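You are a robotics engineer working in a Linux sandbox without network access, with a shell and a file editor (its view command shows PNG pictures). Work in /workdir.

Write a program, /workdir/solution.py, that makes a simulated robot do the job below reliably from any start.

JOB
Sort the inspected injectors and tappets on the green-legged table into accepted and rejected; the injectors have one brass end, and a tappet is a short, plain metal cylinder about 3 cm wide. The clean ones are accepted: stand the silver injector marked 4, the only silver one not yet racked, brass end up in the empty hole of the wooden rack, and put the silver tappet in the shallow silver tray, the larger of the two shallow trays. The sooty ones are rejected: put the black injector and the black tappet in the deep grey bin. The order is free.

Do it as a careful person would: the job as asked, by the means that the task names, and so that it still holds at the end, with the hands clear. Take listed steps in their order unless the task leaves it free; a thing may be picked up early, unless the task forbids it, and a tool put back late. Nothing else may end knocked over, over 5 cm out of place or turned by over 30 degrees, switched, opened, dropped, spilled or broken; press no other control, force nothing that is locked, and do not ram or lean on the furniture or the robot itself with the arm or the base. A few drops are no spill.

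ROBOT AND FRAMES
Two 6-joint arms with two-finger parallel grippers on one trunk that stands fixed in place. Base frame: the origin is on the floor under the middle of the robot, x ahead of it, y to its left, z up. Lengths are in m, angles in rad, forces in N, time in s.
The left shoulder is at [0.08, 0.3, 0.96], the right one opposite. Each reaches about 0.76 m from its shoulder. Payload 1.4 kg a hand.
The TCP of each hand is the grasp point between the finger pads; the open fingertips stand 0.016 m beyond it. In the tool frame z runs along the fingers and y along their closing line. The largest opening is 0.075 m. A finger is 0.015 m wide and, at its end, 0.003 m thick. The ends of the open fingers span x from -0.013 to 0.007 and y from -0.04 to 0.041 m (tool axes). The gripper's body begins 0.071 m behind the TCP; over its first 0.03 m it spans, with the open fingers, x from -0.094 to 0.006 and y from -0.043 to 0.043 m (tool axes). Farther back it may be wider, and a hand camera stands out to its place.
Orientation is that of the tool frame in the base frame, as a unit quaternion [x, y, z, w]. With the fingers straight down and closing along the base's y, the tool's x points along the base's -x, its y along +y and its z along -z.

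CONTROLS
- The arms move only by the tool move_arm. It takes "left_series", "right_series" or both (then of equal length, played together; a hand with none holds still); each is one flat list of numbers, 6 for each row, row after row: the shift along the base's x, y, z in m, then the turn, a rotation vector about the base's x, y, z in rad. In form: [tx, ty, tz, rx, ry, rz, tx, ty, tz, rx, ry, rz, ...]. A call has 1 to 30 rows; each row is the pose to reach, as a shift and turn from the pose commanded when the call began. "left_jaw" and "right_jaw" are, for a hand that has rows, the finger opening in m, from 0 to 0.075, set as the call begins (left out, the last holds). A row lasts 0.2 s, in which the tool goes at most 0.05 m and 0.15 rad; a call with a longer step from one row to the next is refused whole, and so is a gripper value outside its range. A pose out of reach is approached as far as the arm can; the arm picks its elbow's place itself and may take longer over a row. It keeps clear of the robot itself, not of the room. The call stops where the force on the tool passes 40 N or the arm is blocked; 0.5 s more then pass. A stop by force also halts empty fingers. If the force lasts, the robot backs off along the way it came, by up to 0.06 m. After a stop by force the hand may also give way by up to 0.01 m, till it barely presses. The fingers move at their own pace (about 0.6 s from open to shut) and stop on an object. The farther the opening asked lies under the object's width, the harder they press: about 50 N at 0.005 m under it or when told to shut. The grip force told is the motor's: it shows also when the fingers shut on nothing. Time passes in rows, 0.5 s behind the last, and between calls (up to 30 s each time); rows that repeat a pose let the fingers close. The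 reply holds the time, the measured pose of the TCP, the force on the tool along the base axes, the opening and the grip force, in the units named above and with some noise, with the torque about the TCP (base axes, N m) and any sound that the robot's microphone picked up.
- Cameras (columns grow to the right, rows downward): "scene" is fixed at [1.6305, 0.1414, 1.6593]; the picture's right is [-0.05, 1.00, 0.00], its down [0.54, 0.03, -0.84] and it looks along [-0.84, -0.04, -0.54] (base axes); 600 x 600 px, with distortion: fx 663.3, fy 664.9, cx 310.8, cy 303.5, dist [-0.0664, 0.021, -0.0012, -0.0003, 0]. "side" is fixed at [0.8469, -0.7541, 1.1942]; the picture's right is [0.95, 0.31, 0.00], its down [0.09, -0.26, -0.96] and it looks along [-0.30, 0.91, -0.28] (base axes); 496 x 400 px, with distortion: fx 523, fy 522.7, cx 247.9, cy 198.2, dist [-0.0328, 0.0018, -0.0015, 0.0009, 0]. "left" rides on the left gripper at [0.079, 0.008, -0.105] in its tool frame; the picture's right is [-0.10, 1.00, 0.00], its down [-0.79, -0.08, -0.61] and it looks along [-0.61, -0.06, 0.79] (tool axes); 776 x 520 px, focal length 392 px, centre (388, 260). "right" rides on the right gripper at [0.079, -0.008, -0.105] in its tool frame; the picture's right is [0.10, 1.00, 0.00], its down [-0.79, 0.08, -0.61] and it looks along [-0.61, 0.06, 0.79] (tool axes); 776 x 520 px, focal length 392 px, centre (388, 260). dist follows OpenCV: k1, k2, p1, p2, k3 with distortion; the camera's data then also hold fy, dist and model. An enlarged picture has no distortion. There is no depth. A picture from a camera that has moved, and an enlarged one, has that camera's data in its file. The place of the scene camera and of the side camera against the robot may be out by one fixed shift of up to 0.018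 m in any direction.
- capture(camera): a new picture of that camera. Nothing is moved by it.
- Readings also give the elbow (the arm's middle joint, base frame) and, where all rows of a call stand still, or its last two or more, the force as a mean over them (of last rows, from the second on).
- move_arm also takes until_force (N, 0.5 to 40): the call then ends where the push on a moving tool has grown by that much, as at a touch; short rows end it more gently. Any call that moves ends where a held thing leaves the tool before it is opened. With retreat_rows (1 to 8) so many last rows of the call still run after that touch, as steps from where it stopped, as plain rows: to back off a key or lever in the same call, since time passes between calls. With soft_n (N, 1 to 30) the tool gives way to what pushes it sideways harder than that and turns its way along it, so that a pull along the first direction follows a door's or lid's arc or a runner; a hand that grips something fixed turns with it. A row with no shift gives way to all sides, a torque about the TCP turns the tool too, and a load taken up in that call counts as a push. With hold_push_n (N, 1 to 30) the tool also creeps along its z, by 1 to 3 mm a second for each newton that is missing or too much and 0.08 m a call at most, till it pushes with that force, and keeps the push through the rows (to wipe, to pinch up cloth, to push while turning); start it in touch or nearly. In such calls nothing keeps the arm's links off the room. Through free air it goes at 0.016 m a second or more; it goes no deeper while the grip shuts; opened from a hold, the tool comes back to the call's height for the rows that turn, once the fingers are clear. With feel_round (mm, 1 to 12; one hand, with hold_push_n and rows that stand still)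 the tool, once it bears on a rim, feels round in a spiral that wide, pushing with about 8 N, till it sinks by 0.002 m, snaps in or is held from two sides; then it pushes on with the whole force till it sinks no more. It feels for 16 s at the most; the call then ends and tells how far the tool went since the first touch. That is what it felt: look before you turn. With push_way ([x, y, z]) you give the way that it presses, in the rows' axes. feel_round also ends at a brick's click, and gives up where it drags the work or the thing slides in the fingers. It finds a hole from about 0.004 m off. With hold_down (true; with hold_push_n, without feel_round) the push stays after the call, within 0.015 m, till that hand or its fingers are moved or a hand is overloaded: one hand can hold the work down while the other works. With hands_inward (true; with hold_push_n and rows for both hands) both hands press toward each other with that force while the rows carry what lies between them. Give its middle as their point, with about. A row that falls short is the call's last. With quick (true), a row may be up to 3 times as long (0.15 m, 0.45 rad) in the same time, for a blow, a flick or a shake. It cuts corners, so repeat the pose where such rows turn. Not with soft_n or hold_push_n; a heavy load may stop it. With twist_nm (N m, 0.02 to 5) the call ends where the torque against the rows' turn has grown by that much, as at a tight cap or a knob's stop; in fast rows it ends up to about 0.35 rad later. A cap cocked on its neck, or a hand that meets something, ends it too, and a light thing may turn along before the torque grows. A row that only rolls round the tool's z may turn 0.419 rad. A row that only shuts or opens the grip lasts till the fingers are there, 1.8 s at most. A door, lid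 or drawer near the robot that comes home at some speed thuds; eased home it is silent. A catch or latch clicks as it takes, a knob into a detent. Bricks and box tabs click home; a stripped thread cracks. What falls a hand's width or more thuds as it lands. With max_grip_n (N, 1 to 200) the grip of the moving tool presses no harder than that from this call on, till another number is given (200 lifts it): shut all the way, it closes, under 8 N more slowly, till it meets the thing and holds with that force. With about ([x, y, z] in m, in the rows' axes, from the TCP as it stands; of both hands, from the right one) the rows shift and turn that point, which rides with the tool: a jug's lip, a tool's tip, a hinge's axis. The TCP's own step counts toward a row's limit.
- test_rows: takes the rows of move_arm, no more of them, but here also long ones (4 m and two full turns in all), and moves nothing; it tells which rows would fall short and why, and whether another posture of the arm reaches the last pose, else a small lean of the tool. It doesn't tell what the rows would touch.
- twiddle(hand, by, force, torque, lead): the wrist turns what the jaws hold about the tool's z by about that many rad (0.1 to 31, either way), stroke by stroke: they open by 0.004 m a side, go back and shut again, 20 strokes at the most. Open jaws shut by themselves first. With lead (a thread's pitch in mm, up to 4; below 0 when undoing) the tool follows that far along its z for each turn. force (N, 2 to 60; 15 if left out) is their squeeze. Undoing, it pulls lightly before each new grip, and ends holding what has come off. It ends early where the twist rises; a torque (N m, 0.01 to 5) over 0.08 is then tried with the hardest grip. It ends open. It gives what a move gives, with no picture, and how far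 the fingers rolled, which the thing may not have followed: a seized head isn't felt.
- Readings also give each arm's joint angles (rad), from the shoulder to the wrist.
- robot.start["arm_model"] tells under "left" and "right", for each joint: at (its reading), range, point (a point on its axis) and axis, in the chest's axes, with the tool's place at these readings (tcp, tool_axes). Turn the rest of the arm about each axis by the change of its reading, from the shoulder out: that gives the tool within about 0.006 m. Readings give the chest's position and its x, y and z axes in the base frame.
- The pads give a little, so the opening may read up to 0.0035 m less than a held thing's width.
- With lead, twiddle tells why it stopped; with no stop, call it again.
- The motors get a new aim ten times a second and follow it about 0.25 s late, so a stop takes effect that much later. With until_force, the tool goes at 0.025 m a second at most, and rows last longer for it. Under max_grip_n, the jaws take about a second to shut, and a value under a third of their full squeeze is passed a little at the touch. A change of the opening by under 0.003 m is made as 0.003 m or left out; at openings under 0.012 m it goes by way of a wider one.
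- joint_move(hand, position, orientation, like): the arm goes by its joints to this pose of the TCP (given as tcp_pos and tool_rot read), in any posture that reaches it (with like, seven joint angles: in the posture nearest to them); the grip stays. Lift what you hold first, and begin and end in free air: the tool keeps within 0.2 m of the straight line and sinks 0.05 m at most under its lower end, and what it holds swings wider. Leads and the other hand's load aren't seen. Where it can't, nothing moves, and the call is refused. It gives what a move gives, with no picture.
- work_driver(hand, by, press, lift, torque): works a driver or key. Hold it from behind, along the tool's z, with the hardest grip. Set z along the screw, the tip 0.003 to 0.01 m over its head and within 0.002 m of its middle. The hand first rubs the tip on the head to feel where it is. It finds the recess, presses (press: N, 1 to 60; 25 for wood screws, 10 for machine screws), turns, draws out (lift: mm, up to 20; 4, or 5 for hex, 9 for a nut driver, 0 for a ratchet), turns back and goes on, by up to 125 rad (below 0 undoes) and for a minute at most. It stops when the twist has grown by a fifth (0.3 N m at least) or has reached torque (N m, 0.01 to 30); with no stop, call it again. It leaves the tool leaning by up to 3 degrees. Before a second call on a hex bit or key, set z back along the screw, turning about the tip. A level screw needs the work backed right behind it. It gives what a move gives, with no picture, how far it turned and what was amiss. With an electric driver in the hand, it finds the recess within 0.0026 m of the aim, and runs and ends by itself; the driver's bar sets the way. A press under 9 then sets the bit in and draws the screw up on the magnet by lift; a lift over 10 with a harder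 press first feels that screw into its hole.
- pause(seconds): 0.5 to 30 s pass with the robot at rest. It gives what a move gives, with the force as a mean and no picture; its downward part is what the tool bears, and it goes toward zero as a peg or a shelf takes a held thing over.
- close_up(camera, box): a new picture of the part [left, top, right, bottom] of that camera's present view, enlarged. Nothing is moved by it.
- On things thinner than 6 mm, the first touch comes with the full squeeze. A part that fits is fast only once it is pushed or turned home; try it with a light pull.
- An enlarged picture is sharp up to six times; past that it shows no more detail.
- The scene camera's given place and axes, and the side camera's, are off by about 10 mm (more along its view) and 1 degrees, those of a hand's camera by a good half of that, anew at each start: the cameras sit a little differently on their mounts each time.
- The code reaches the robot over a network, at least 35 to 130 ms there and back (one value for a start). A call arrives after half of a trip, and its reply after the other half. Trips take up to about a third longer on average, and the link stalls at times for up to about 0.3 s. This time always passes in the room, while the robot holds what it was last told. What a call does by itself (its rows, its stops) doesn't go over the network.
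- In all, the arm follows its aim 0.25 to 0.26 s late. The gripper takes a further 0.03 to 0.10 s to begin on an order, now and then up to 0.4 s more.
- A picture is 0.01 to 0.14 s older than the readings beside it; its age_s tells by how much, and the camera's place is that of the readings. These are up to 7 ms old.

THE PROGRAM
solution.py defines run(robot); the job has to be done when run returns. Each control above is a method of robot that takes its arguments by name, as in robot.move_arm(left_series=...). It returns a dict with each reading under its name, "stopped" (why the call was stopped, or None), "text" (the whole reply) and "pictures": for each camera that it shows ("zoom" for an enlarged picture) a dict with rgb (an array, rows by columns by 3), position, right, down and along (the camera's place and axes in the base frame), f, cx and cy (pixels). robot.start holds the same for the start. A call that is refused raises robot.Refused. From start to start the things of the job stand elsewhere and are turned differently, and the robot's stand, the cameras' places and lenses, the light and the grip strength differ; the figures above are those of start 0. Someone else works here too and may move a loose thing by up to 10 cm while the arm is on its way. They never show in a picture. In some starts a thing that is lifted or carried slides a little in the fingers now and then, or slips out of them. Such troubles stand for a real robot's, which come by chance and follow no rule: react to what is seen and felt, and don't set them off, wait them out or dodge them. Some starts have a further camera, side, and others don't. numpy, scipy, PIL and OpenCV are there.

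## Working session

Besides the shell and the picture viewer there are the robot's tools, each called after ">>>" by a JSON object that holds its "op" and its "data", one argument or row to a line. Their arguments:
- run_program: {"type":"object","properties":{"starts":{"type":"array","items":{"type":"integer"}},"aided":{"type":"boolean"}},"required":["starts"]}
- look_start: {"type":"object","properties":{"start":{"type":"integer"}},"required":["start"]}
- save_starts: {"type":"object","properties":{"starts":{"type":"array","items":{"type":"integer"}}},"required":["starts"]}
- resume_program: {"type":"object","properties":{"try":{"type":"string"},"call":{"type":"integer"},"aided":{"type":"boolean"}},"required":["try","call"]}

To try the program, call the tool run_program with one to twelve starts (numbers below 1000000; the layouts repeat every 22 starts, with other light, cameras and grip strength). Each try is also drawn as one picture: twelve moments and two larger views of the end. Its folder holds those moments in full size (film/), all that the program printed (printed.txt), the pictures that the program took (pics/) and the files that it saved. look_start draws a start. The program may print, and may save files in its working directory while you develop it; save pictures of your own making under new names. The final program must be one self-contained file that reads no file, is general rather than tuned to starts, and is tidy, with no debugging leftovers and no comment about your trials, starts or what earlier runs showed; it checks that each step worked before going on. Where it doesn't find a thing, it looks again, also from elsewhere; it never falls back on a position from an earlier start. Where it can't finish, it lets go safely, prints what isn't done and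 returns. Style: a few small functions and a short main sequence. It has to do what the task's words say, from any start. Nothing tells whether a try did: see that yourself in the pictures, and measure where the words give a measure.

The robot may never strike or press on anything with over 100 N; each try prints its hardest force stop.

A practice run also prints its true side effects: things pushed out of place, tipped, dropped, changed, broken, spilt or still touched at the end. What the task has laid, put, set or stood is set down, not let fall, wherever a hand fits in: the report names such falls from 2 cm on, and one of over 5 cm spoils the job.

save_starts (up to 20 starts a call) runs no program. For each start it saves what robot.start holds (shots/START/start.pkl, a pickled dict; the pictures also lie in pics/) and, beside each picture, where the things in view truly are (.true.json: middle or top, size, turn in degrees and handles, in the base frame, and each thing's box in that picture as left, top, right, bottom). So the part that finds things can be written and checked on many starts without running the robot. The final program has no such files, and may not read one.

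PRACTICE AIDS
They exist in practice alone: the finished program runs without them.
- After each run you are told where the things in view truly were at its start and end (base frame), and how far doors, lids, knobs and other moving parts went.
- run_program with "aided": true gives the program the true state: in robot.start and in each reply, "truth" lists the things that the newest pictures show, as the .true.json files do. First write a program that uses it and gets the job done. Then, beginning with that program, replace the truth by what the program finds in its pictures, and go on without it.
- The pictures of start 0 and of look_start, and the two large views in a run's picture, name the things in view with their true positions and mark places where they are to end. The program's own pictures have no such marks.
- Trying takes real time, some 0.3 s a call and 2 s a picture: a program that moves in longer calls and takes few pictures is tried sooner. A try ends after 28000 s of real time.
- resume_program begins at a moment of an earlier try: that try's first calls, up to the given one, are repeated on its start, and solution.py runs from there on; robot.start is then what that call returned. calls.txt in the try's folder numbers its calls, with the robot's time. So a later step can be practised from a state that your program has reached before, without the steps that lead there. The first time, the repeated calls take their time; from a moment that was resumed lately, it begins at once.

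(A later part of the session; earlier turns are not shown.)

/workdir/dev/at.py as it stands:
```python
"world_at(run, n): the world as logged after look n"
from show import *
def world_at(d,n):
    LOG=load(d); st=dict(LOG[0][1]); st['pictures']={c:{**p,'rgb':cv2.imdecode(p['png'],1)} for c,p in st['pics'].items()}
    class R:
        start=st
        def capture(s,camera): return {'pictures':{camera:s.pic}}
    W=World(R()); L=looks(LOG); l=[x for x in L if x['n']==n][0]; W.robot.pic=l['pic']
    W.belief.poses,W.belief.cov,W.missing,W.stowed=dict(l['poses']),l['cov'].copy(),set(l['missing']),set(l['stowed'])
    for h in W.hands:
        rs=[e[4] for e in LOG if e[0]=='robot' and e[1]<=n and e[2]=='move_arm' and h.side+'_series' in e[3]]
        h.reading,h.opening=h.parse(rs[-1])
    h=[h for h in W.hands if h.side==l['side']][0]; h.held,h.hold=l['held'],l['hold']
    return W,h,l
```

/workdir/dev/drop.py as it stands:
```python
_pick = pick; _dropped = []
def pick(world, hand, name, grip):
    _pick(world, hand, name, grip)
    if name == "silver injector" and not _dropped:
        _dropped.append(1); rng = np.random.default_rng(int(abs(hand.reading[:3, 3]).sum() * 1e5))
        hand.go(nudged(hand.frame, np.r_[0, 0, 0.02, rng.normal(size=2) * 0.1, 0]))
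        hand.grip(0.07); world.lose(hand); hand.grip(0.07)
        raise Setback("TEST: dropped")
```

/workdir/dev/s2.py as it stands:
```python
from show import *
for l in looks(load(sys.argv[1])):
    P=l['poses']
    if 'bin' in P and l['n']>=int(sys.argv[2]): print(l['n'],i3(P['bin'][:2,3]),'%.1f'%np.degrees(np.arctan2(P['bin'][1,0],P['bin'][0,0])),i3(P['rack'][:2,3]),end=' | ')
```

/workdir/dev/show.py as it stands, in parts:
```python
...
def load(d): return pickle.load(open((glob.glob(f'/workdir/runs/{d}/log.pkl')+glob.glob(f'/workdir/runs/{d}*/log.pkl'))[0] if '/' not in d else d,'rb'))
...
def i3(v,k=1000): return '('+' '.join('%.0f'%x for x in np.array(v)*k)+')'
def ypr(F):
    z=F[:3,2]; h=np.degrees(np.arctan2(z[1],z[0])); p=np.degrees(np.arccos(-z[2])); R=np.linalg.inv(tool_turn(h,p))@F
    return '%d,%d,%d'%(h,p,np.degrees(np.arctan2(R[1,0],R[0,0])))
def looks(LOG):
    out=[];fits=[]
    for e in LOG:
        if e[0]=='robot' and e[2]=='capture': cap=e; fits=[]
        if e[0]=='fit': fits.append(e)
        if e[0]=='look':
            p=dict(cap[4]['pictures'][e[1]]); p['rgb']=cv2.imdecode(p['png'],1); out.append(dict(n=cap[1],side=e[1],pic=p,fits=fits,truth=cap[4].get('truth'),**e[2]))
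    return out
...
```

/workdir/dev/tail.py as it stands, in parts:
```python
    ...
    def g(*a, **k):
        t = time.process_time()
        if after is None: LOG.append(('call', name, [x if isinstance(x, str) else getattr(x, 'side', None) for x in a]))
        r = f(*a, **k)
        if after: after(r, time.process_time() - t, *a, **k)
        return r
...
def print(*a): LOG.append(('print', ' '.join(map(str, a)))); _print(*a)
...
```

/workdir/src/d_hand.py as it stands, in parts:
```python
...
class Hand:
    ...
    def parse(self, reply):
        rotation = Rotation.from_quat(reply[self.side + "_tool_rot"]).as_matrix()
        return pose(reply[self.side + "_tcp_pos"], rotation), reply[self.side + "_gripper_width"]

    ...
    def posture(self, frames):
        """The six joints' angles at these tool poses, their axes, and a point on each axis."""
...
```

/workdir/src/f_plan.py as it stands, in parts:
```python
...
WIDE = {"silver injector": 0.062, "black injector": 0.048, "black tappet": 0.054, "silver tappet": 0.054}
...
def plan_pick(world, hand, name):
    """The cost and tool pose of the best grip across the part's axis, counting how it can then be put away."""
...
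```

>>> {"op": "run_program", "data": {
  "starts": [10,11,12,13,14,15]
}}

```text
start 10: the program ran to its end; ended at 298 s after 159 calls; force stops 0; side effects: none; picture: runs/011_start10/film.png
truly, at the start (base frame, m): diesel injector middle [0.582, -0.068, 0.902], turned 55.0 degrees; injector rack fourth hole top [0.69, -0.017, 0.855], turned -90.0 degrees; bucket tappet middle [0.59, 0.296, 0.862], turned -138.0 degrees; tappet tray middle [0.72, 0.28, 0.861], turned -90.0 degrees; sooty injector middle [0.529, -0.162, 0.864], turned -20.0 degrees; parts bin middle [0.715, -0.15, 0.885], turned -180.0 degrees; sooty tappet middle [0.605, -0.366, 0.862], turned 16.0 degrees; diesel injector middle [0.69, 0.127, 0.908], turned 180.0 degrees; diesel injector middle [0.69, 0.079, 0.908], turned -180.0 degrees; injector rack middle [0.69, 0.055, 0.875], turned -90.0 degrees; diesel injector middle [0.69, 0.031, 0.908], turned -180.0 degrees
truly, at the end (base frame, m): diesel injector middle [0.688, -0.018, 0.908], turned 45.0 degrees; injector rack fourth hole top [0.69, -0.017, 0.855], turned -90.0 degrees; bucket tappet middle [0.704, 0.277, 0.865], turned -134.0 degrees; tappet tray middle [0.72, 0.28, 0.861], turned -90.0 degrees; sooty injector middle [0.7, -0.134, 0.865], turned 21.0 degrees; parts bin middle [0.715, -0.15, 0.885], turned 180.0 degrees; sooty tappet middle [0.731, -0.192, 0.865], turned 21.0 degrees; diesel injector middle [0.69, 0.127, 0.908], turned 180.0 degrees; diesel injector middle [0.69, 0.079, 0.908], turned 180.0 degrees; diesel injector middle [0.69, 0.031, 0.908], turned 180.0 degrees; injector rack middle [0.69, 0.055, 0.875], turned -90.0 degrees; m-ten bolt middle [0.83, 0.17, 0.868], turned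 -90.0 degrees; m-ten bolt middle [0.83, 0.125, 0.868], turned -90.0 degrees
TEST: dropped
silver injector: in the rack
black injector: in the bin
black tappet: in the bin
silver tappet: in the tray

start 11: the program ran to its end; ended at 477 s after 162 calls; force stops 0; side effects: injector was dropped, not set down; picture: runs/011_start11/film.png
truly, at the start (base frame, m): diesel injector middle [0.507, 0.027, 0.902], turned 1.0 degrees; injector rack fourth hole top [0.69, 0.033, 0.855], turned -90.0 degrees; bucket tappet middle [0.586, 0.184, 0.862], turned -110.0 degrees; tappet tray middle [0.7, 0.381, 0.861], turned 78.0 degrees; sooty injector middle [0.572, -0.08, 0.864], turned -87.0 degrees; parts bin middle [0.715, -0.1, 0.885], turned -180.0 degrees; sooty tappet middle [0.519, -0.328, 0.862], turned -102.0 degrees; diesel injector middle [0.69, 0.177, 0.908], turned 180.0 degrees; diesel injector middle [0.69, 0.129, 0.908], turned -180.0 degrees; injector rack middle [0.69, 0.105, 0.875], turned -90.0 degrees; diesel injector middle [0.69, 0.081, 0.908], turned -180.0 degrees; m-ten bolt middle [0.83, 0.22, 0.868], turned -90.0 degrees
truly, at the end (base frame, m): diesel injector middle [0.126, -0.113, 0.059], turned -63.0 degrees; injector rack fourth hole top [0.69, 0.033, 0.855], turned -90.0 degrees; bucket tappet middle [0.687, 0.404, 0.865], turned -95.0 degrees; tappet tray middle [0.7, 0.381, 0.861], turned 79.0 degrees; sooty injector middle [0.721, -0.117, 0.867], turned -171.0 degrees; parts bin middle [0.715, -0.1, 0.885], turned -180.0 degrees; sooty tappet middle [0.719, -0.051, 0.865], turned -98.0 degrees; diesel injector middle [0.69, 0.177, 0.908], turned 180.0 degrees; diesel injector middle [0.69, 0.129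, 0.908], turned -180.0 degrees; diesel injector middle [0.69, 0.081, 0.908], turned -180.0 degrees; injector rack middle [0.69, 0.105, 0.875], turned -90.0 degrees; m-ten bolt middle [0.83, 0.175, 0.868], turned -90.0 degrees; m-ten bolt middle [0.83, 0.22, 0.868], turned -90.0 degrees
TEST: dropped
the tray is not where it was
NOT DONE: silver injector into the rack (could not be put there)
black injector: in the bin
black tappet: in the bin
silver tappet: in the tray

start 12: the program ran to its end; ended at 296 s after 139 calls; force stops 0; side effects: none; picture: runs/011_start12/film.png
truly, at the start (base frame, m): diesel injector middle [0.595, -0.051, 0.902], turned 40.0 degrees; injector rack fourth hole top [0.69, -0.017, 0.855], turned -90.0 degrees; bucket tappet middle [0.542, 0.24, 0.862], turned 92.0 degrees; tappet tray middle [0.72, 0.28, 0.861], turned -90.0 degrees; sooty injector middle [0.547, -0.161, 0.864], turned -75.0 degrees; parts bin middle [0.715, -0.15, 0.885], turned -180.0 degrees; sooty tappet middle [0.563, -0.38, 0.862], turned 122.0 degrees; diesel injector middle [0.69, 0.127, 0.908], turned 180.0 degrees; diesel injector middle [0.69, 0.079, 0.908], turned -180.0 degrees; injector rack middle [0.69, 0.055, 0.875], turned -90.0 degrees; diesel injector middle [0.69, 0.031, 0.908], turned -180.0 degrees
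truly, at the end (base frame, m): diesel injector middle [0.637, -0.03, 0.864], turned 141.0 degrees; injector rack fourth hole top [0.691, -0.017, 0.855], turned -90.0 degrees; bucket tappet middle [0.712, 0.276, 0.865], turned 110.0 degrees; tappet tray middle [0.72, 0.28, 0.861], turned -90.0 degrees; sooty injector middle [0.711, -0.194, 0.866], turned 0.0 degrees; parts bin middle [0.715, -0.15, 0.885], turned 180.0 degrees; sooty tappet middle [0.718, -0.123, 0.865], turned 134.0 degrees; diesel injector middle [0.69, 0.127, 0.908], turned -180.0 degrees; diesel injector middle [0.69, 0.079, 0.908], turned -180.0 degrees; diesel injector middle [0.691, 0.031, 0.908], turned -180.0 degrees; injector rack middle [0.691, 0.055, 0.875], turned -90.0 degrees; m-ten bolt middle [0.83, 0.17, 0.868], turned -90.0 degrees; m-ten bolt middle [0.83, 0.125, 0.868], turned -90.0 degrees
TEST: dropped
the black tappet is not where it was
NOT DONE: silver injector into the rack (could not be put there)
black injector: in the bin
black tappet: in the bin
silver tappet: in the tray

start 13: the program ran to its end; ended at 498 s after 285 calls; force stops 0; side effects: none; picture: runs/011_start13/film.png
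truly, at the start (base frame, m): diesel injector middle [0.54, -0.071, 0.902], turned 57.0 degrees; injector rack fourth hole top [0.69, -0.067, 0.855], turned -90.0 degrees; bucket tappet middle [0.645, 0.157, 0.862], turned -10.0 degrees; tappet tray middle [0.604, 0.322, 0.861], turned 31.0 degrees; sooty injector middle [0.557, -0.164, 0.864], turned -69.0 degrees; parts bin middle [0.715, -0.2, 0.885], turned -180.0 degrees; sooty tappet middle [0.526, -0.395, 0.862], turned -99.0 degrees; diesel injector middle [0.69, 0.077, 0.908], turned 180.0 degrees; diesel injector middle [0.69, 0.029, 0.908], turned -180.0 degrees; diesel injector middle [0.69, -0.019, 0.908], turned -180.0 degrees; injector rack middle [0.69, 0.005, 0.875], turned -90.0 degrees
truly, at the end (base frame, m): diesel injector middle [0.763, 0.028, 0.863], turned 140.0 degrees; injector rack fourth hole top [0.69, -0.067, 0.855], turned -90.0 degrees; bucket tappet middle [0.603, 0.324, 0.865], turned -30.0 degrees; tappet tray middle [0.604, 0.322, 0.861], turned 31.0 degrees; sooty injector middle [0.725, -0.218, 0.867], turned -6.0 degrees; parts bin middle [0.729, -0.2, 0.885], turned 176.0 degrees; sooty tappet middle [0.738, -0.15, 0.865], turned -105.0 degrees; diesel injector middle [0.69, -0.019, 0.908], turned 180.0 degrees; diesel injector middle [0.69, 0.029, 0.908], turned 180.0 degrees; diesel injector middle [0.69, 0.077, 0.908], turned 180.0 degrees; injector rack middle [0.69, 0.005, 0.875], turned -90.0 degrees; spanner middle [0.84, -0.132, 0.853], turned -78.0 degrees; m-ten bolt middle [0.83, 0.075, 0.868], turned -90.0 degrees; m-ten bolt middle [0.83, 0.12, 0.868], turned -90.0 degrees; m-ten bolt middle [0.88, 0.075, 0.868], turned -90.0 degrees; m-ten bolt middle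 [0.88, 0.12, 0.868], turned -90.0 degrees
TEST: dropped
the black injector is not where it was
the black tappet has slid in the fingers
the right arm was stopped: stopped in row 4 (right hand): the arm was blocked; the commanded pose is now the measured one
the right arm does not get to its place
the right arm does not get to its place
the right arm does not get to its place
the right arm does not get to its place
the right arm does not get to its place
the right arm does not get to its place
the right arm does not get to its place
the right arm does not get to its place
the right arm does not get to its place
the right arm does not get to its place
the right arm does not get to its place
the right arm does not get to its place
the right arm does not get to its place
the right arm does not get to its place
the right arm does not get to its place
the right arm does not get to its place
the right arm does not get to its place
the right arm does not get to its place
the right arm does not get to its place
the right arm does not get to its place
NOT DONE: silver injector into the rack (not found)
black injector: in the bin
black tappet: in the bin
silver tappet: in the tray

start 14: the program ran to its end; ended at 494 s after 242 calls; force stops 0; side effects: none; picture: runs/011_start14/film.png
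truly, at the start (base frame, m): diesel injector middle [0.582, -0.031, 0.902], turned -14.0 degrees; injector rack fourth hole top [0.69, -0.017, 0.855], turned -90.0 degrees; bucket tappet middle [0.507, 0.305, 0.862], turned -82.0 degrees; tappet tray middle [0.72, 0.28, 0.861], turned -90.0 degrees; sooty injector middle [0.548, -0.173, 0.864], turned -14.0 degrees; parts bin middle [0.715, -0.15, 0.885], turned -180.0 degrees; sooty tappet middle [0.61, -0.314, 0.862], turned 156.0 degrees; diesel injector middle [0.69, 0.127, 0.908], turned 180.0 degrees; diesel injector middle [0.69, 0.079, 0.908], turned -180.0 degrees; injector rack middle [0.69, 0.055, 0.875], turned -90.0 degrees; diesel injector middle [0.69, 0.031, 0.908], turned -180.0 degrees
truly, at the end (base frame, m): diesel injector middle [0.687, -0.022, 0.908], turned -115.0 degrees; injector rack fourth hole top [0.688, -0.022, 0.855], turned -91.0 degrees; bucket tappet middle [0.718, 0.295, 0.865], turned -94.0 degrees; tappet tray middle [0.72, 0.28, 0.861], turned -90.0 degrees; sooty injector middle [0.688, -0.171, 0.866], turned 9.0 degrees; parts bin middle [0.705, -0.163, 0.885], turned -177.0 degrees; sooty tappet middle [0.725, -0.1, 0.865], turned 169.0 degrees; diesel injector middle [0.691, 0.122, 0.908], turned 179.0 degrees; diesel injector middle [0.69, 0.074, 0.908], turned 179.0 degrees; diesel injector middle [0.689, 0.026, 0.908], turned 179.0 degrees; injector rack middle [0.689, 0.05, 0.875], turned -91.0 degrees; m-ten bolt middle [0.83, 0.17, 0.868], turned -90.0 degrees; m-ten bolt middle [0.83, 0.125, 0.868], turned -90.0 degrees
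TEST: dropped
the silver injector has slid in the fingers
silver injector: in the rack
black injector: in the bin
black tappet: in the bin
silver tappet: in the tray

start 15: the program ran to its end; ended at 328 s after 143 calls; force stops 0; side effects: none; picture: runs/011_start15/film.png
truly, at the start (base frame, m): diesel injector middle [0.547, -0.063, 0.902], turned -88.0 degrees; bucket tappet middle [0.608, 0.073, 0.862], turned 1.0 degrees; tappet tray middle [0.644, 0.309, 0.861], turned -97.0 degrees; sooty injector middle [0.537, -0.148, 0.864], turned -131.0 degrees; parts bin middle [0.715, -0.2, 0.885], turned -180.0 degrees; sooty tappet middle [0.565, -0.369, 0.862], turned 25.0 degrees; diesel injector middle [0.69, 0.077, 0.908], turned 180.0 degrees; diesel injector middle [0.69, 0.029, 0.908], turned -180.0 degrees; diesel injector middle [0.69, -0.019, 0.908], turned -180.0 degrees; injector rack middle [0.69, 0.005, 0.875], turned -90.0 degrees
truly, at the end (base frame, m): diesel injector middle [0.177, 0.071, 0.059], turned -125.0 degrees; injector rack fourth hole top [0.69, -0.067, 0.855], turned -90.0 degrees; bucket tappet middle [0.642, 0.309, 0.865], turned 32.0 degrees; tappet tray middle [0.644, 0.309, 0.861], turned -97.0 degrees; sooty injector middle [0.726, -0.202, 0.867], turned -167.0 degrees; parts bin middle [0.715, -0.2, 0.885], turned -180.0 degrees; sooty tappet middle [0.736, -0.253, 0.865], turned 26.0 degrees; diesel injector middle [0.69, 0.077, 0.908], turned 180.0 degrees; diesel injector middle [0.69, 0.029, 0.908], turned -180.0 degrees; diesel injector middle [0.69, -0.019, 0.908], turned -180.0 degrees; injector rack middle [0.69, 0.005, 0.875], turned -90.0 degrees; m-ten bolt middle [0.83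, 0.12, 0.868], turned -90.0 degrees; m-ten bolt middle [0.83, 0.075, 0.868], turned -90.0 degrees
TEST: dropped
the black tappet slipped out of the fingers
the black tappet has slid in the fingers
the silver injector is not where it was
NOT DONE: silver injector into the rack (could not be put there)
black injector: in the bin
black tappet: in the bin
silver tappet: in the tray
```

```bash
cd /workdir; cd dev; python show.py 011_start13 v 150 190 | cut -c1-170 | head -90
```

```text
150    go (527 -304 888) -90,22,-178 err (0.0 1.0 -3.6) F (7 2 0) w62.3
151 r (526 -303 883) d(-0 -0 -1) 0.2 bi35/338 SI68/271 
152    go (527 -312 867) -90,22,-178 err (0.8 1.5 3.2) F (3 3 0) w62.3
153    go (527 -312 867) -90,22,-178 err (0.8 1.4 3.4) F (6 3 3) w62.3
154    go (527 -312 867) -90,22,-178 err (0.5 0.7 2.9) F (-3 2 3) w62.3
155 r (527 -311 871) d(-0 0 0) 0.1 bi42/309 SI67/289 
156    go (527 -312 867) -90,22,-178 err (0.3 1.0 2.8) F (-6 1 2) w62.3
157   jaw 0.0 -> 0.0304 53.2 
158    go (522 -312 899) -94,22,177 err (2.7 -3.4 -11.9) F (-4 -1 -4) w30.1
159 r (525 -316 887) d(0 -0 -0) 0.2 bi40/322 hold(-1.1 -0.0 5.0) a-116.9 m44,66,69/264 
159 == put ['right']
159    plan_place r SI 4.8 (685 -74 926) 39,63,0
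159    plan_place r SI 5.5 (688 -70 925) 5,62,-1
160    go (525 -316 1015) -66,24,-152 err (1.9 -0.2 -3.2) F (-8 -4 -7) w30.1
161   !! right hand out of reach, approached as far as the arm can row 29 (row 29: the arm is stretched; short by 0.012 m and 0.052 rad)
162    go (685 -74 1015) 39,63,0 err (-13.5 -23.2 -7.5) F (5 0 2) w30.1
163    go (685 -74 1015) 39,63,0 err (2.9 -1.2 -0.3) F (4 1 3) w30.1
164    go (685 -74 1006) 39,63,0 err (2.9 -1.2 8.4) F (4 1 2) w30.1
165    go (685 -74 1006) 39,63,0 err (7.6 2.8 2.6) F (4 0 1) w30.1
166 r (689 -77 1006) d(-3 -6 -3) 0.8 ra45/437 bi72/86 tr73/329 hold(-1.1 -0.0 5.0) a-116.9 m52,53,50/264 
167    go (685 -74 984) 38,63,0 err (4.8 -3.2 21.5) F (4 -0 1) w30.1
168    go (685 -74 984) 38,63,0 err (4.8 -3.2 21.5) F (4 0 2) w30.1
169   jaw None -> 0.0301 53.0 stopped in row 4 (right hand): the arm was blocked; the commanded pose is now the measured one
169 PRINT the right arm was stopped: stopped in row 4 (right hand): the arm was blocked; the commanded pose is now the measured one
169 == put ['right']
169    plan_place r SI 4.8 (685 -74 926) 38,63,0
169    plan_place r SI 5.7 (688 -70 925) 10,61,0
170   !! right hand out of reach, approached as far as the arm can row 2 (row 2: joint 3 at its end (1 is at the shoulder); short by 0.005 m and 0.
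170    go (686 -79 1020) 38,62,0 err (0.5 -0.3 -23.0) F (4 1 1) w30.1
171   !! right hand out of reach, approached as far as the arm can row 2 (row 2: joint 3 at its end (1 is at the shoulder); short by 0.005 m and 0.
171    go (686 -79 1020) 38,62,0 err (2.3 -0.3 -16.7) F (5 1 2) w30.1
172   !! right hand out of reach, approached as far as the arm can row 2 (row 2: joint 3 at its end (1 is at the shoulder); short by 0.007 m and 0.
172    go (686 -79 1020) 38,62,0 err (3.8 0.4 -14.9) F (8 2 4) w30.1
173 r (689 -78 1005) d(-1 1 1) 0.2 ra47/444 bi62/102 tr72/328 hold(-1.1 -0.0 5.0) a-116.9 m53,53,49/264 
174   !! right hand out of reach, approached as far as the arm can row 2 (row 2: joint 3 at its end (1 is at the shoulder); short by 0.008 m and 0.
174    go (685 -74 984) 38,63,0 err (5.7 -3.9 19.3) F (-2 0 -3) w30.1
175   !! right hand out of reach, approached as far as the arm can row 2 (row 2: joint 3 at its end (1 is at the shoulder); short by 0.007 m and 0.
175    go (685 -74 984) 38,63,0 err (7.0 -3.7 20.8) F (5 1 3) w30.1
176   !! right hand out of reach, approached as far as the arm can row 2 (row 2: joint 3 at its end (1 is at the shoulder); short by 0.008 m and 0.
176    go (685 -74 984) 38,63,0 err (8.7 -2.3 22.9) F (-2 -2 -2) w30.1
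177   !! right hand out of reach, approached as far as the arm can row 3 (row 3: joint 3 at its end (1 is at the shoulder); short by 0.011 m and 0.
177    go (685 -74 984) 38,63,0 err (9.9 -1.5 12.0) F (-5 -0 -5) w30.1
178   !! right hand out of reach, approached as far as the arm can row 2 (row 2: joint 3 at its end (1 is at the shoulder); short by 0.005 m and 0.
178    go (685 -74 984) 38,63,0 err (11.1 -1.2 16.0) F (8 1 4) w30.1
179 r (696 -74 1002) d(-0 0 2) 0.2 ra45/451 bi67/76 tr72/312 hold(-1.1 -0.0 5.0) a-116.8 m52,50,47/264 
180   !! right hand out of reach, approached as far as the arm can row 3 (row 3: joint 3 at its end (1 is at the shoulder); short by 0.013 m and 0.
180    go (685 -73 959) 38,63,0 err (12.4 -0.5 45.8) F (4 1 2) w30.1
181   !! right hand out of reach, approached as far as the arm can row 3 (row 3: joint 3 at its end (1 is at the shoulder); short by 0.013 m and 0.
181    go (685 -73 959) 38,63,0 err (11.1 -0.6 33.4) F (-8 -2 -7) w30.1
182   !! right hand out of reach, approached as far as the arm can row 2 (row 2: joint 3 at its end (1 is at the shoulder); short by 0.008 m and 0.
182    go (685 -73 959) 38,63,0 err (11.4 -0.4 31.3) F (-2 -1 -2) w30.1
183   !! right hand out of reach, approached as far as the arm can row 2 (row 2: joint 3 at its end (1 is at the shoulder); short by 0.007 m and 0.
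183    go (685 -73 959) 38,63,0 err (12.6 -0.2 34.9) F (-0 -0 -1) w30.1
184   !! right hand out of reach, approached as far as the arm can row 2 (row 2: joint 3 at its end (1 is at the shoulder); short by 0.008 m and 0.
184    go (685 -73 959) 38,63,0 err (15.1 0.9 31.4) F (4 1 2) w30.1
185 r (700 -72 988) d(0 0 -2) 0.2 ra49/538 bi60/225 tr70/312 hold(-1.1 -0.0 5.0) a-116.8 m55,55,49/264 
186   !! right hand out of reach, approached as far as the arm can row 2 (row 2: joint 3 at its end (1 is at the shoulder); short by 0.009 m and 0.
186    go (685 -73 953) 38,63,0 err (15.9 2.0 35.5) F (-0 0 0) w30.1
187   !! right hand out of reach, approached as far as the arm can row 2 (row 2: joint 3 at its end (1 is at the shoulder); short by 0.009 m and 0.
187    go (685 -73 953) 38,63,0 err (18.6 2.5 31.5) F (-2 -0 -1) w30.1
188   !! right hand out of reach, approached as far as the arm can row 2 (row 2: joint 3 at its end (1 is at the shoulder); short by 0.009 m and 0.
188    go (685 -73 953) 38,63,0 err (20.6 2.7 35.2) F (-7 -2 -7) w30.1
189   !! right hand out of reach, approached as far as the arm can row 3 (row 3: joint 3 at its end (1 is at the shoulder); short by 0.012 m and 0.
189    go (685 -73 953) 38,63,0 err (19.3 3.4 25.3) F (-3 -1 -5) w30.1
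190   !! right hand out of reach, approached as far as the arm can row 2 (row 2: joint 3 at its end (1 is at the shoulder); short by 0.007 m and 0.
190    go (685 -73 953) 38,63,0 err (20.2 3.1 32.1) F (5 0 1) w30.1
```

View /workdir/runs/011_start13/film.png

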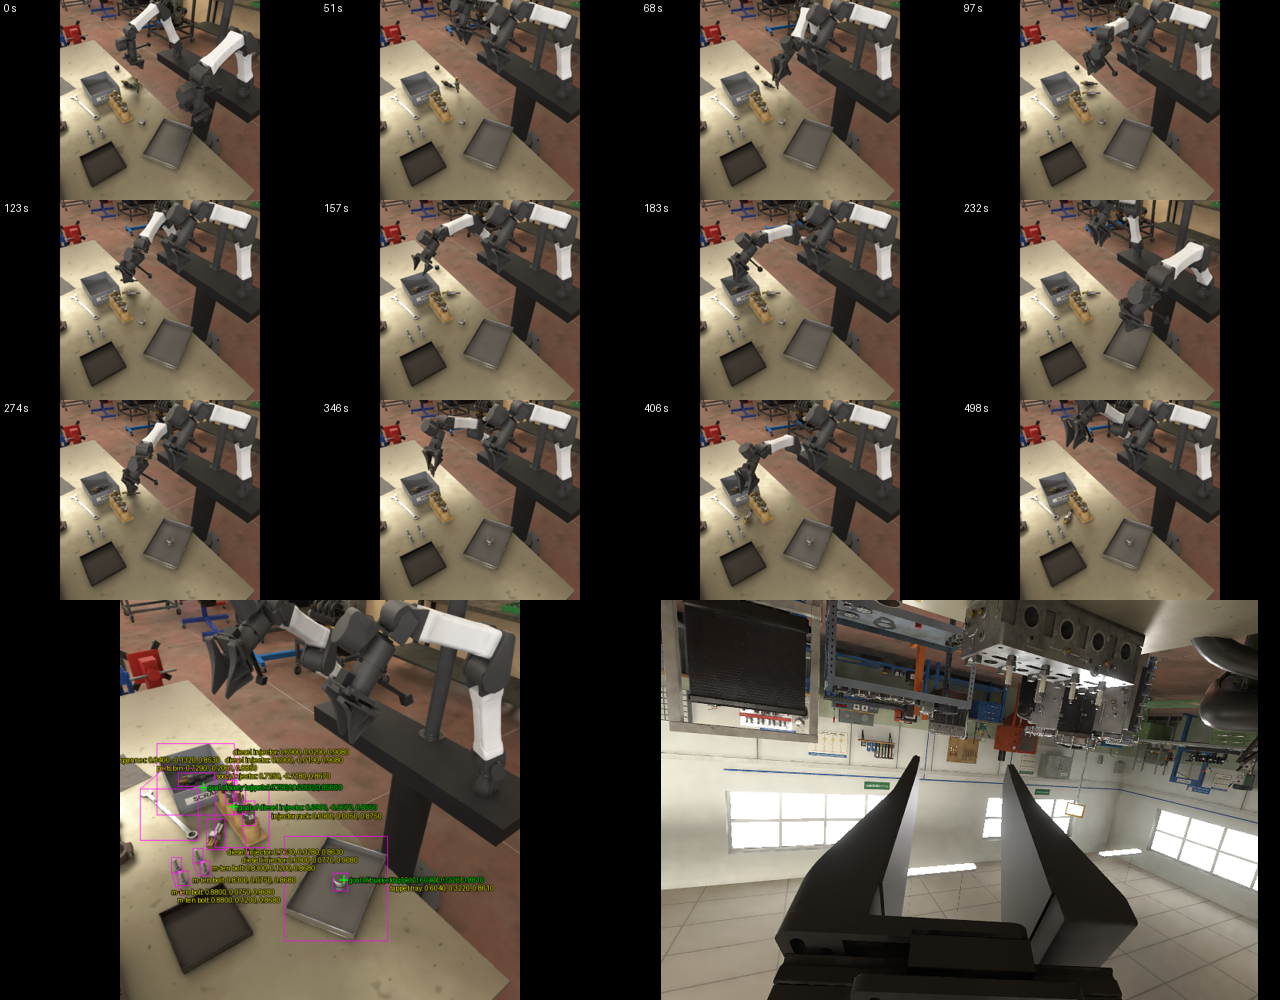

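```bash
cd /workdir/dev; cat > s3.py <<'EOF'
from at import *
LOG=load(sys.argv[1]); lo,hi=int(sys.argv[2]),int(sys.argv[3]); np.set_printoptions(precision=2)
print(np.array(LOG[0][1]['arm_model']['right']['range']).T)
W,h,l=world_at(sys.argv[1],int(sys.argv[4]))
for e in LOG:
    if e[0]=='robot' and e[2]=='move_arm' and lo<=e[1]<=hi and (e[1]<lo+12 or e[1]%6==0):
        r=e[4]; s='left' if 'left_series' in e[3] else 'right'; F=h.parse(r)[0]; a,_,p=h.posture(F)
        print(e[1],np.array(r[s+'_joint angles'])[[0,1,3,4,5,6]],'mine',a,'%.0f'%(1000*np.linalg.norm(p[3]-p[1])),i3(r[s+'_elbow']),i3(F[:3,3]),ypr(F),len(e[3][s+'_series'])//6,'w%.0f'%(r[s+'_gripper_width']*1000),str(r['stopped'])[:30])
EOF
python s3.py 011_start13 158 285 159; python show.py 011_start13 q 190 285 | grep -v '!!' | head -20
```

```text
[[-2.58 -1.54  0.    0.03 -1.54  0.03 -2.06]
 [ 3.02  2.06  0.    3.05  1.54  3.11  2.06]]
158 [ 0.18  0.93  0.97  1.32  1.93 -1.32] mine [ 0.18  0.65 -0.73 -1.33  0.36 -1.32] 482 (287 -259 1119) (526 -316 884) -90,21,-177 4 w30 None
160 [ 0.18  0.75  0.79  1.49  1.96 -1.31] mine [ 0.18  0.82 -0.54 -1.49  0.38 -1.31] 497 (257 -263 1153) (528 -316 1009) -63,22,-147 12 w30 None
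161 [ 0.23  1.06  0.2   1.12  1.3  -0.51] mine [ 0.23  0.53 -0.   -1.09 -0.27 -0.51] 516 (304 -242 1088) (643 -139 1020) 34,45,-13 30 w30 None
162 [ 0.25  1.21  0.04  0.97  1.23 -0.28] mine [ 0.25  0.56 -0.2  -0.77 -0.34 -0.28] 513 (319 -233 1053) (671 -97 1011) 38,55,-2 11 w30 None
163 [ 0.26  1.24  0.04  0.83  1.17 -0.21] mine [ 0.26  0.52 -0.19 -0.63 -0.4  -0.21] 514 (321 -231 1045) (687 -76 1018) 40,61,0 7 w30 None
164 [ 0.26  1.24  0.04  0.83  1.17 -0.21] mine [ 0.26  0.52 -0.19 -0.63 -0.4  -0.21] 514 (321 -231 1045) (687 -76 1018) 40,61,0 4 w30 None
165 [ 0.26  1.26  0.03  0.8   1.17 -0.2 ] mine [ 0.26  0.51 -0.19 -0.6  -0.4  -0.19] 514 (322 -229 1041) (692 -72 1013) 40,62,1 4 w30 None
167 [ 0.26  1.26  0.03  0.8   1.17 -0.2 ] mine [ 0.26  0.51 -0.19 -0.6  -0.4  -0.19] 514 (322 -229 1041) (692 -72 1013) 40,62,1 4 w30 None
168 [ 0.26  1.26  0.03  0.8   1.17 -0.2 ] mine [ 0.26  0.51 -0.19 -0.6  -0.4  -0.19] 514 (322 -229 1041) (692 -72 1013) 40,62,1 4 w30 None
169 [ 0.26  1.26  0.03  0.83  1.18 -0.2 ] mine [ 0.26  0.51 -0.21 -0.61 -0.39 -0.2 ] 513 (322 -230 1040) (688 -74 1006) 40,61,2 4 w30 stopped in row 4 (right hand):
174 [ 0.26  1.26  0.04  0.79  1.18 -0.2 ] mine [ 0.26  0.5  -0.18 -0.6  -0.4  -0.19] 514 (322 -230 1041) (693 -73 1010) 40,62,1 4 w30 None
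180 [ 0.26  1.27  0.04  0.74  1.16 -0.2 ] mine [ 0.26  0.48 -0.17 -0.56 -0.41 -0.2 ] 514 (323 -230 1037) (700 -70 1010) 40,64,0 6 w30 None
186 [ 0.26  1.3   0.04  0.72  1.15 -0.19] mine [ 0.26  0.46 -0.19 -0.52 -0.42 -0.19] 514 (325 -230 1030) (703 -68 996) 41,64,1 5 w30 None
192 [ 0.26  1.32  0.06  0.68  1.15 -0.2 ] mine [ 0.26  0.42 -0.17 -0.51 -0.42 -0.2 ] 514 (327 -229 1025) (708 -66 984) 41,64,1 5 w30 None
198 [ 0.26  1.33  0.05  0.63  1.15 -0.19] mine [ 0.26  0.41 -0.16 -0.45 -0.42 -0.19] 514 (327 -229 1022) (716 -64 988) 41,66,0 6 w30 None
204 [ 0.26  1.41  0.05  0.56  1.14 -0.2 ] mine [ 0.26  0.35 -0.18 -0.37 -0.43 -0.2 ] 514 (331 -228 1003) (726 -61 953) 41,66,0 5 w40 None
210 [ 0.26  1.41  0.04  0.51  1.11 -0.2 ] mine [ 0.26  0.34 -0.17 -0.32 -0.46 -0.2 ] 514 (332 -229 1002) (730 -57 965) 42,70,0 8 w40 None
216 [ 0.25  1.39  0.03  0.4   1.09 -0.2 ] mine [ 0.25  0.38 -0.2  -0.2  -0.48 -0.19] 513 (331 -230 1007) (740 -53 1002) 42,76,-4 7 w40 None
222 [ 0.25  1.4   0.06  0.3   1.07 -0.19] mine [ 0.25  0.33 -0.15 -0.14 -0.5  -0.2 ] 515 (332 -231 1005) (749 -52 1003) 43,79,-5 5 w40 None
228 [ 0.24  1.42  0.03  0.23  1.06 -0.19] mine [ 0.24  0.35 -0.19 -0.03 -0.51 -0.19] 514 (333 -232 1000) (755 -52 1021) 43,84,-7 30 w40 None
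234 [ 0.24  1.4   0.04  0.3   1.08 -0.19] mine [ 0.24  0.35 -0.17 -0.12 -0.49 -0.19] 514 (332 -232 1006) (750 -55 1014) 42,81,-6 5 w40 None
240 [ 0.25  1.35  0.05  0.29  1.1  -0.18] mine [ 0.25  0.4  -0.17 -0.11 -0.46 -0.18] 514 (329 -232 1018) (749 -57 1050) 40,83,-7 2 w40 None
246 [ 0.25  1.33  0.04  0.33  1.13 -0.18] mine [ 0.25  0.43 -0.19 -0.13 -0.44 -0.18] 514 (328 -232 1022) (747 -60 1056) 39,83,-6 2 w40 None
252 [ 0.25  1.31  0.03  0.36  1.14 -0.18] mine [ 0.25  0.46 -0.19 -0.15 -0.43 -0.18] 514 (327 -233 1028) (744 -63 1070) 38,83,-7 1 w40 None
258 [ 0.25  1.28  0.03  0.4   1.18 -0.18] mine [ 0.25  0.49 -0.2  -0.19 -0.4  -0.18] 513 (325 -232 1035) (740 -66 1080) 37,82,-6 30 w40 None
264 [ 0.26  1.22  0.05  0.5   1.23 -0.17] mine [ 0.26  0.53 -0.16 -0.32 -0.34 -0.17] 514 (319 -231 1051) (728 -71 1096) 34,79,-6 29 w40 None
270 [ 0.28  1.11  0.03  0.69  1.32 -0.15] mine [ 0.28  0.65 -0.19 -0.49 -0.25 -0.15] 514 (307 -229 1076) (696 -81 1127) 30,75,-4 26 w40 None
276 [ 0.3   1.04  0.04  0.85  1.41 -0.11] mine [ 0.3   0.71 -0.17 -0.67 -0.16 -0.11] 514 (297 -227 1094) (669 -90 1135) 26,69,-2 23 w40 None
282 [ 0.31  0.96  0.07  1.01  1.48 -0.06] mine [ 0.31  0.76 -0.14 -0.85 -0.09 -0.06] 515 (285 -227 1111) (637 -100 1141) 23,63,0 20 w40 None
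204   jaw 0.04 -> 0.0403 0.1 
209 PRINT the right arm does not get to its place
212 PRINT the right arm does not get to its place
215 PRINT the right arm does not get to its place
218 PRINT the right arm does not get to its place
221 PRINT the right arm does not get to its place
224 PRINT the right arm does not get to its place
233 PRINT the right arm does not get to its place
242 PRINT the right arm does not get to its place
248 PRINT the right arm does not get to its place
254 PRINT the right arm does not get to its place
258 PRINT the right arm does not get to its place
261 PRINT the right arm does not get to its place
264 PRINT the right arm does not get to its place
267 PRINT the right arm does not get to its place
270 PRINT the right arm does not get to its place
273 PRINT the right arm does not get to its place
276 PRINT the right arm does not get to its place
279 PRINT the right arm does not get to its place
282 PRINT the right arm does not get to its place
```

```bash
cd /workdir; cd dev; cat > s4.py <<'EOF'
from show import *
for d in sorted(glob.glob('/workdir/runs/0*_start*/log.pkl')):
    if int(d.split('/')[-2][:3])<7: continue
    L=load(d); g=None; mn=9
    for e in L:
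        if e[0]=='call' and e[1]=='pick': name=e[2][2] if len(e[2])>2 else '?'
        if e[0]=='robot' and e[2]=='move_arm':
            s='left' if 'left_series' in e[3] else 'right'; r=e[4]; mn=min(mn,r[s+'_joint angles'][3])
            if e[3].get(s+'_jaw')==0: g=(e[1],r['time'],np.array(r[s+'_tcp_pos']))
            if r['stopped'] and g: print(d.split('/')[-2],e[1],name,'calls',e[1]-g[0],'dt %.1f'%(r['time']-g[1]),i3(np.array(r[s+'_tcp_pos'])-g[2]),'w%.0f'%(r[s+'_gripper_width']*1000),r['stopped'][:80])
    print(d.split('/')[-2][2:].replace('_start',':'),'%.2f'%mn,end='; ')
EOF
python s4.py; echo; python show.py 011_start15 s 18 40 | cut -c1-150;  python show.py 011_start15 s 112 145 | cut -c1-150
```

```text
007_start0 123 black tappet calls 3 dt 4.5 (1 -0 118) w0 stopped in row 7 (right hand): the held thing left the tool; the commanded pose 
7:0 0.40; 008_start0 23 silver injector calls 1 dt 1.5 (1 1 34) w11 stopped in row 4 (right hand): the held thing left the tool; the commanded pose 
008_start0 122 black tappet calls 3 dt 4.1 (-1 -1 95) w0 stopped in row 6 (right hand): the held thing left the tool; the commanded pose 
008_start0 142 black tappet calls 4 dt 6.3 (40 61 112) w0 stopped in row 7 (right hand): the held thing left the tool; the commanded pose 
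8:0 0.39; 8:1 0.43; 8:17 0.26; 8:19 0.32; 008_start4 63 black injector calls 1 dt 2.2 (1 -0 31) w0 stopped in row 4 (right hand): the held thing left the tool; the commanded pose 
8:4 0.26; 8:6 0.28; 9:10 0.97; 9:12 0.97; 9:13 0.97; 9:14 0.96; 9:15 0.96; 9:17 0.98; 9:19 0.96; 9:2 0.95; 9:5 0.97; 9:7 0.97; 9:8 0.95; 9:9 0.98; 0:17 0.31; 0:19 0.26; 0:24 0.33; 0:25 0.33; 0:27 0.47; 0:29 0.29; 0:30 0.28; 0:31 0.31; 1:10 0.40; 1:11 0.52; 1:12 0.45; 011_start13 169 silver injector calls 12 dt 24.3 (165 239 141) w30 stopped in row 4 (right hand): the arm was blocked; the commanded pose is now th
1:13 0.03; 1:14 0.26; 011_start15 79 black tappet calls 1 dt 2.2 (0 0 30) w0 stopped in row 4 (right hand): the held thing left the tool; the commanded pose 
1:15 0.43; 
19 r (522 -69 931) d(-0 0 -0) 0.1 ra53/489 bi49/478 tr58/439 SI61/247 BI60/112 ST50/148 
21 r (540 -61 920) d(0 -0 0) 0.1 ra52/481 bi48/433 tr58/419 SI59/271 BI49/123 ST53/157 
22   jaw 0.0 -> 0.0263 59.7 
24 r (535 -64 937) d(-1 0 -1) 0.2 ra55/476 bi50/648 tr57/445 BI53/28 ST43/156 hold(1.1 0.0 -0.3) a-119.3 m54,59,60/261 
26   jaw 0.07 -> 0.0701 0.1 
26   !! heard thud, thud
27   jaw 0.07 -> 0.0701 0.1 
27 PRINT TEST: dropped
30 r (462 -158 1116) d(-0 0 3) 0.7 ra61/486 bi59/556 tr68/295 ST67/133 MISS SI
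31 l (455 159 1110) d(-0 -0 -0) 0.0 ra66/513 bi66/532 tr81/319 BI62/125 ST64/132 MISS SI
32 r (462 -158 1116) d(-0 0 0) 0.0 ra60/486 bi60/558 tr68/295 ST64/133 MISS SI
33 l (455 159 1110) d(-0 -0 0) 0.0 ra67/512 bi65/537 tr81/319 BI62/124 ST64/130 MISS SI
35 r (402 -211 1091) d(0 0 -0) 0.1 ra56/407 bi60/442 tr69/211 BI54/105 ST62/116 BT80/81 MISS SI
37 l (399 210 1091) d(-1 0 1) 0.3 ra66/380 bi71/437 tr84/567 BI64/86 ST62/108 
37    plan_place r SI 5.5 (681 -65 925) 6,61,0
37    plan_place l SI 8.6 (681 -65 925) -10,77,0
37    plan_place r BI 1.7 (708 -216 876) 12,49,7
37    plan_pick r BI 1.8 (516 -159 867) 48,46,0
38 == pick ['right', 'black injector']
39   jaw 0.048 -> 0.0481 0.0 
114 r (687 -241 962) d(3 -8 3) 1.0 bi62/877 BI13/70 BT56/143 
114    plan_place r SI 5.5 (683 -69 925) 3,62,0
114    plan_place l SI 8.2 (684 -69 925) -12,77,0
114    plan_place r ST 18.4 (574 236 895) 40,69,44
114    plan_pick r ST 29.5 (603 73 867) 34,49,0
114    plan_place l ST 0.0 (641 309 870) 28,41,0
114    plan_pick l ST 0.0 (603 73 868) -22,41,0
117 == pick ['left', 'silver tappet']
118   jaw 0.054 -> 0.054 0.1 
120 l (539 99 962) d(-0 -0 -2) 0.3 ra65/613 bi68/482 tr69/343 SI25/132 ST67/190 
122 l (567 86 909) d(-3 -2 0) 0.3 ra68/571 bi71/488 tr58/432 SI21/139 ST70/212 MISS SI
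124 l (590 77 884) d(0 -0 -1) 0.1 ra65/451 bi64/372 tr61/382 SI16/107 ST75/245 MISS SI
127 l (603 72 867) d(1 0 -1) 0.2 ra65/279 bi60/241 tr70/309 SI15/107 ST79/264 MISS SI
128   jaw 0.0 -> 0.0296 59.1 
130 l (601 73 891) d(0 -0 -1) 0.2 ra63/442 bi68/507 tr54/417 SI17/124 hold(3.7 0.0 3.2) a-138.2 m80,72,54/251 MISS SI
130 == put ['left']
130    plan_place l ST 0.0 (641 311 869) -5,41,0
130    plan_place l ST 0.0 (639 308 870) 13,35,0
132 l (641 309 952) d(-0 -0 3) 0.2 ra61/135 tr85/519 SI28/128 hold(3.6 0.0 3.1) a-138.2 m80,71,69/251 
132 PRINT the silver injector is not where it was
132 == put ['left']
132    plan_place l ST 0.0 (639 308 869) 7,41,0
132    plan_place l ST 0.0 (640 309 870) 11,35,0
134 l (638 310 949) d(-1 1 -1) 0.2 tr83/529 SI39/117 hold(3.6 0.0 3.1) a-138.2 m76,68,64/249 
136 l (638 308 912) d(0 0 0) 0.1 tr82/644 SI39/64 hold(3.6 0.0 3.1) a-138.2 m77,72,66/249 
138   jaw 0.04 -> 0.0395 0.2 
141 l (612 313 949) d(1 -2 -0) 0.6 tr68/833 SI27/142 ST72/237 
141    plan_place r SI 5.5 (682 -69 925) 5,60,0
141    plan_place l SI 8.1 (682 -69 925) -14,77,0
143 PRINT NOT DONE: silver injector into the rack (could not be put there)
143 PRINT black injector: in the bin
143 PRINT black tappet: in the bin
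143 PRINT silver tappet: in the tray
```

```bash
cd /workdir/dev; python s2.py 011_start14 0 | tr '|' '\n' | awk '{k=$2 $3; if (NR%4==0) print}' | tr '\n' '|'; echo; python show.py 011_start14 q | cut -c1-150 | grep -v jaw; cat > s5.py <<'EOF'
from at import *
W,h,l=world_at('011_start12',looks(load('011_start12'))[-1]['n']); n='silver injector'; print(i3(W[n][:3,3]),i3(W[n][:3,2],100),i3(W['rack'][:3,3]))
for w in (.062,.054,.048,.042):
    WIDE[n]=w; print(w,[('%.1f'%c,ypr(g)) for c,g in (plan_pick(W,h,n) for h in W.hands)])
EOF
python s5.py
```

```text
 10 (709 -151) -179.8 (683 55) | 20 (707 -152) -179.7 (682 54) | 35 (705 -155) 179.8 (681 51) | 40 (705 -154) 179.6 (681 52) | 49 (705 -154) 179.7 (681 52) | 63 (707 -158) 179.5 (684 48) | 74 (707 -158) 179.6 (684 48) | 90 (706 -156) 179.7 (682 50) | 103 (706 -155) 179.5 (682 50) | 115 (705 -155) 179.9 (680 51) | 127 (706 -155) 179.9 (680 51) | 139 (705 -155) 179.7 (680 50) | 149 (705 -155) -180.0 (680 50) | 164 (705 -156) -179.8 (680 51) | 191 (704 -157) -179.7 (680 50) | 214 (703 -157) -179.3 (680 50) | 225 (702 -158) -179.2 (680 50) |
15 == pick ['right', 'silver injector']
30   !! heard thud
31 PRINT TEST: dropped
40 == pick ['right', 'black injector']
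52 == put ['right']
63 == pick ['right', 'black tappet']
77 == put ['right']
94 == pick ['left', 'silver tappet']
106 == put ['left']
118 == pick ['right', 'silver injector']
130 == put ['right']
130 == lay_aside ['right']
139 == pick ['right', 'silver injector']
153 == put ['right']
156   !! right hand out of reach, approached as far as the arm can row 20 (row 20: the arm is stretched; short by 0.004 m and 0.017 rad)
186 == pick ['right', 'silver injector']
208 == put ['right']
214 PRINT the silver injector has slid in the fingers
214 == put ['right']
242 PRINT silver injector: in the rack
242 PRINT black injector: in the bin
242 PRINT black tappet: in the bin
242 PRINT silver tappet: in the tray
(638 -20 864) (62 78 8) (679 55 850)
0.062 [('69.0', '40,46,-14'), ('85.5', '27,61,-38')]
0.054 [('66.6', '36,45,-19'), ('63.1', '-50,35,82')]
0.048 [('66.7', '37,45,-18'), ('59.1', '-55,37,79')]
0.042 [('61.0', '17,63,-52'), ('51.0', '-50,35,82')]
```

```bash
cd /workdir/dev; python show.py 011_start14 v 153 242 | cut -c1-150 | grep -v plan_place | awk 'NR<45 || /==|PRINT|jaw/' ; python show.py 011_start14 p 2 776 163 167 180 185
```

```text
153 r (512 -290 898) d(0 1 0) 0.3 bi57/267 hold(-0.2 0.1 5.2) a-114.8 m48,77,74/290 
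153 == put ['right']
154    go (512 -290 1015) 64,22,153 err (3.1 -0.0 3.8) F (-7 3 -7) w30.2
156   !! right hand out of reach, approached as far as the arm can row 20 (row 20: the arm is stretched; short by 0.004 m and 0.017 rad)
156    go (676 -25 1015) 45,65,-1 err (-9.8 -11.9 -10.0) F (1 0 -1) w30.2
157    go (676 -25 1015) 45,65,-1 err (-0.3 3.4 -8.8) F (-13 -4 -6) w30.2
158    go (676 -25 1015) 45,65,-1 err (2.5 -0.6 -12.8) F (-6 -1 -6) w30.2
159 r (675 -25 995) d(-3 0 -7) 0.4 ra60/492 bi57/99 tr47/232 ST64/79 hold(-0.1 0.1 5.3) a-114.8 m57,57,57/296 
160    go (677 -25 985) 45,65,0 err (-1.8 1.8 0.9) F (19 6 0) w30.2
161 r (675 -23 988) d(1 1 2) 0.1 ra56/495 bi43/161 tr46/252 ST55/61 hold(-0.1 0.1 5.3) a-114.8 m58,61,63/296 
162    go (676 -25 960) 45,65,0 err (-1.8 0.5 -0.6) F (13 4 -0) w30.2
163    go (676 -25 960) 45,65,0 err (-0.7 0.1 0.3) F (-0 -0 -1) w30.2
164 r (675 -23 963) d(-0 2 3) 0.1 ra63/641 bi51/381 tr57/272 ST46/38 hold(-0.1 0.1 5.3) a-114.8 m58,58,53/247 
165    go (677 -25 954) 45,65,0 err (-1.8 -0.5 -12.2) F (-8 -2 -3) w30.2
166    go (677 -25 954) 45,65,0 err (2.7 0.8 16.2) F (8 3 1) w30.2
167    go (677 -25 954) 45,65,0 err (-1.3 -0.2 -8.1) F (6 2 0) w30.2
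168    go (677 -25 954) 45,65,0 err (-0.2 0.9 4.1) F (7 2 -1) w30.2
169    go (677 -25 954) 45,65,0 err (0.4 -2.3 -5.3) F (10 3 -0) w30.2
170 r (677 -27 948) d(-0 -0 -1) 0.1 ra63/494 bi66/607 tr56/231 ST26/29 hold(0.6 0.1 5.3) a-116.3 m56,63,57/200 
171    go (677 -25 953) 45,63,0 err (1.5 -0.7 3.9) F (-16 -4 -4) w30.2
172    go (677 -25 953) 45,63,0 err (0.1 -0.1 2.1) F (2 -0 -0) w30.2
173    go (677 -25 936) 45,63,0 err (3.6 1.9 8.2) F (11 3 4) w30.0
174    go (677 -25 936) 45,63,0 err (2.3 1.7 7.7) F (-6 -2 0) w30.0
176    go (686 -25 928) 46,74,-5 err (0.1 0.1 9.0) F (2 2 9) w30.0
177    go (686 -25 928) 46,74,-5 err (0.1 -0.1 8.3) F (-3 0 9) w30.0
178    go (686 -25 928) 46,74,-5 err (0.2 0.4 7.7) F (-9 -2 11) w30.0
179    go (686 -25 928) 46,74,-5 err (2.6 0.5 7.3) F (-7 -2 12) w30.0
180   jaw 0.04 -> 0.0398 0.0 
181    go (690 -28 964) 45,74,-5 err (-16.9 -11.2 -45.2) F (4 3 -0) w40.0
182    go (690 -28 964) 45,74,-5 err (-6.1 -9.7 -23.1) F (-8 -3 0) w40.0
183    go (684 -38 1000) 44,69,-3 err (0.7 0.3 -4.7) F (-3 -1 -2) w40.0
184    go (631 -39 1000) 16,49,23 err (1.0 -3.0 0.6) F (-10 -4 -3) w40.0
185    go (631 -39 978) 16,49,23 err (-0.7 -1.4 1.3) F (9 4 3) w40.0
186 r (635 -36 980) d(5 5 0) 0.8 ra27/822 bi37/657 tr74/54 SI65/147 BI25/61 BT7/77 
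186 == pick ['right', 'silver injector']
187   jaw 0.062 -> 0.0619 0.1 
188    go (602 -41 968) 12,75,9 err (1.7 -0.3 0.1) F (4 2 -0) w61.9
189 r (602 -43 967) d(-1 -1 -1) 0.5 ra47/709 bi75/439 SI62/138 
190    go (644 -32 937) 12,75,10 err (-0.5 1.5 0.0) F (-7 -4 0) w61.9
191 r (642 -28 939) d(-2 2 3) 0.5 ra33/765 bi30/505 SI70/162 
192    go (675 -25 929) 12,75,10 err (-0.6 1.0 1.1) F (-10 -4 1) w61.9
193 r (675 -24 933) d(1 -0 2) 0.2 ra31/758 bi31/728 SI43/179 
194    go (695 -21 923) 12,75,10 err (1.9 1.7 7.2) F (-8 -3 1) w61.9
195    go (695 -21 923) 12,75,10 err (2.6 1.4 7.0) F (-2 0 3) w61.9
205   jaw 0.0 -> 0.0263 59.7 
208 == put ['right']
214 PRINT the silver injector has slid in the fingers
214 == put ['right']
233   jaw 0.04 -> 0.0403 0.0 
242 PRINT silver injector: in the rack
242 PRINT black injector: in the bin
242 PRINT black tappet: in the bin
242 PRINT silver tappet: in the trayTraceback (most recent call last):
  File "/workdir/dev/show.py", line 35, in <module>
    cv2.imwrite('/workdir/out/m.png',mont([overlay(L[n]) for n in ns],int(sys.argv[3]),int(sys.argv[4]))); sys.exit()
                                                   ~^^^
KeyError: 163
```

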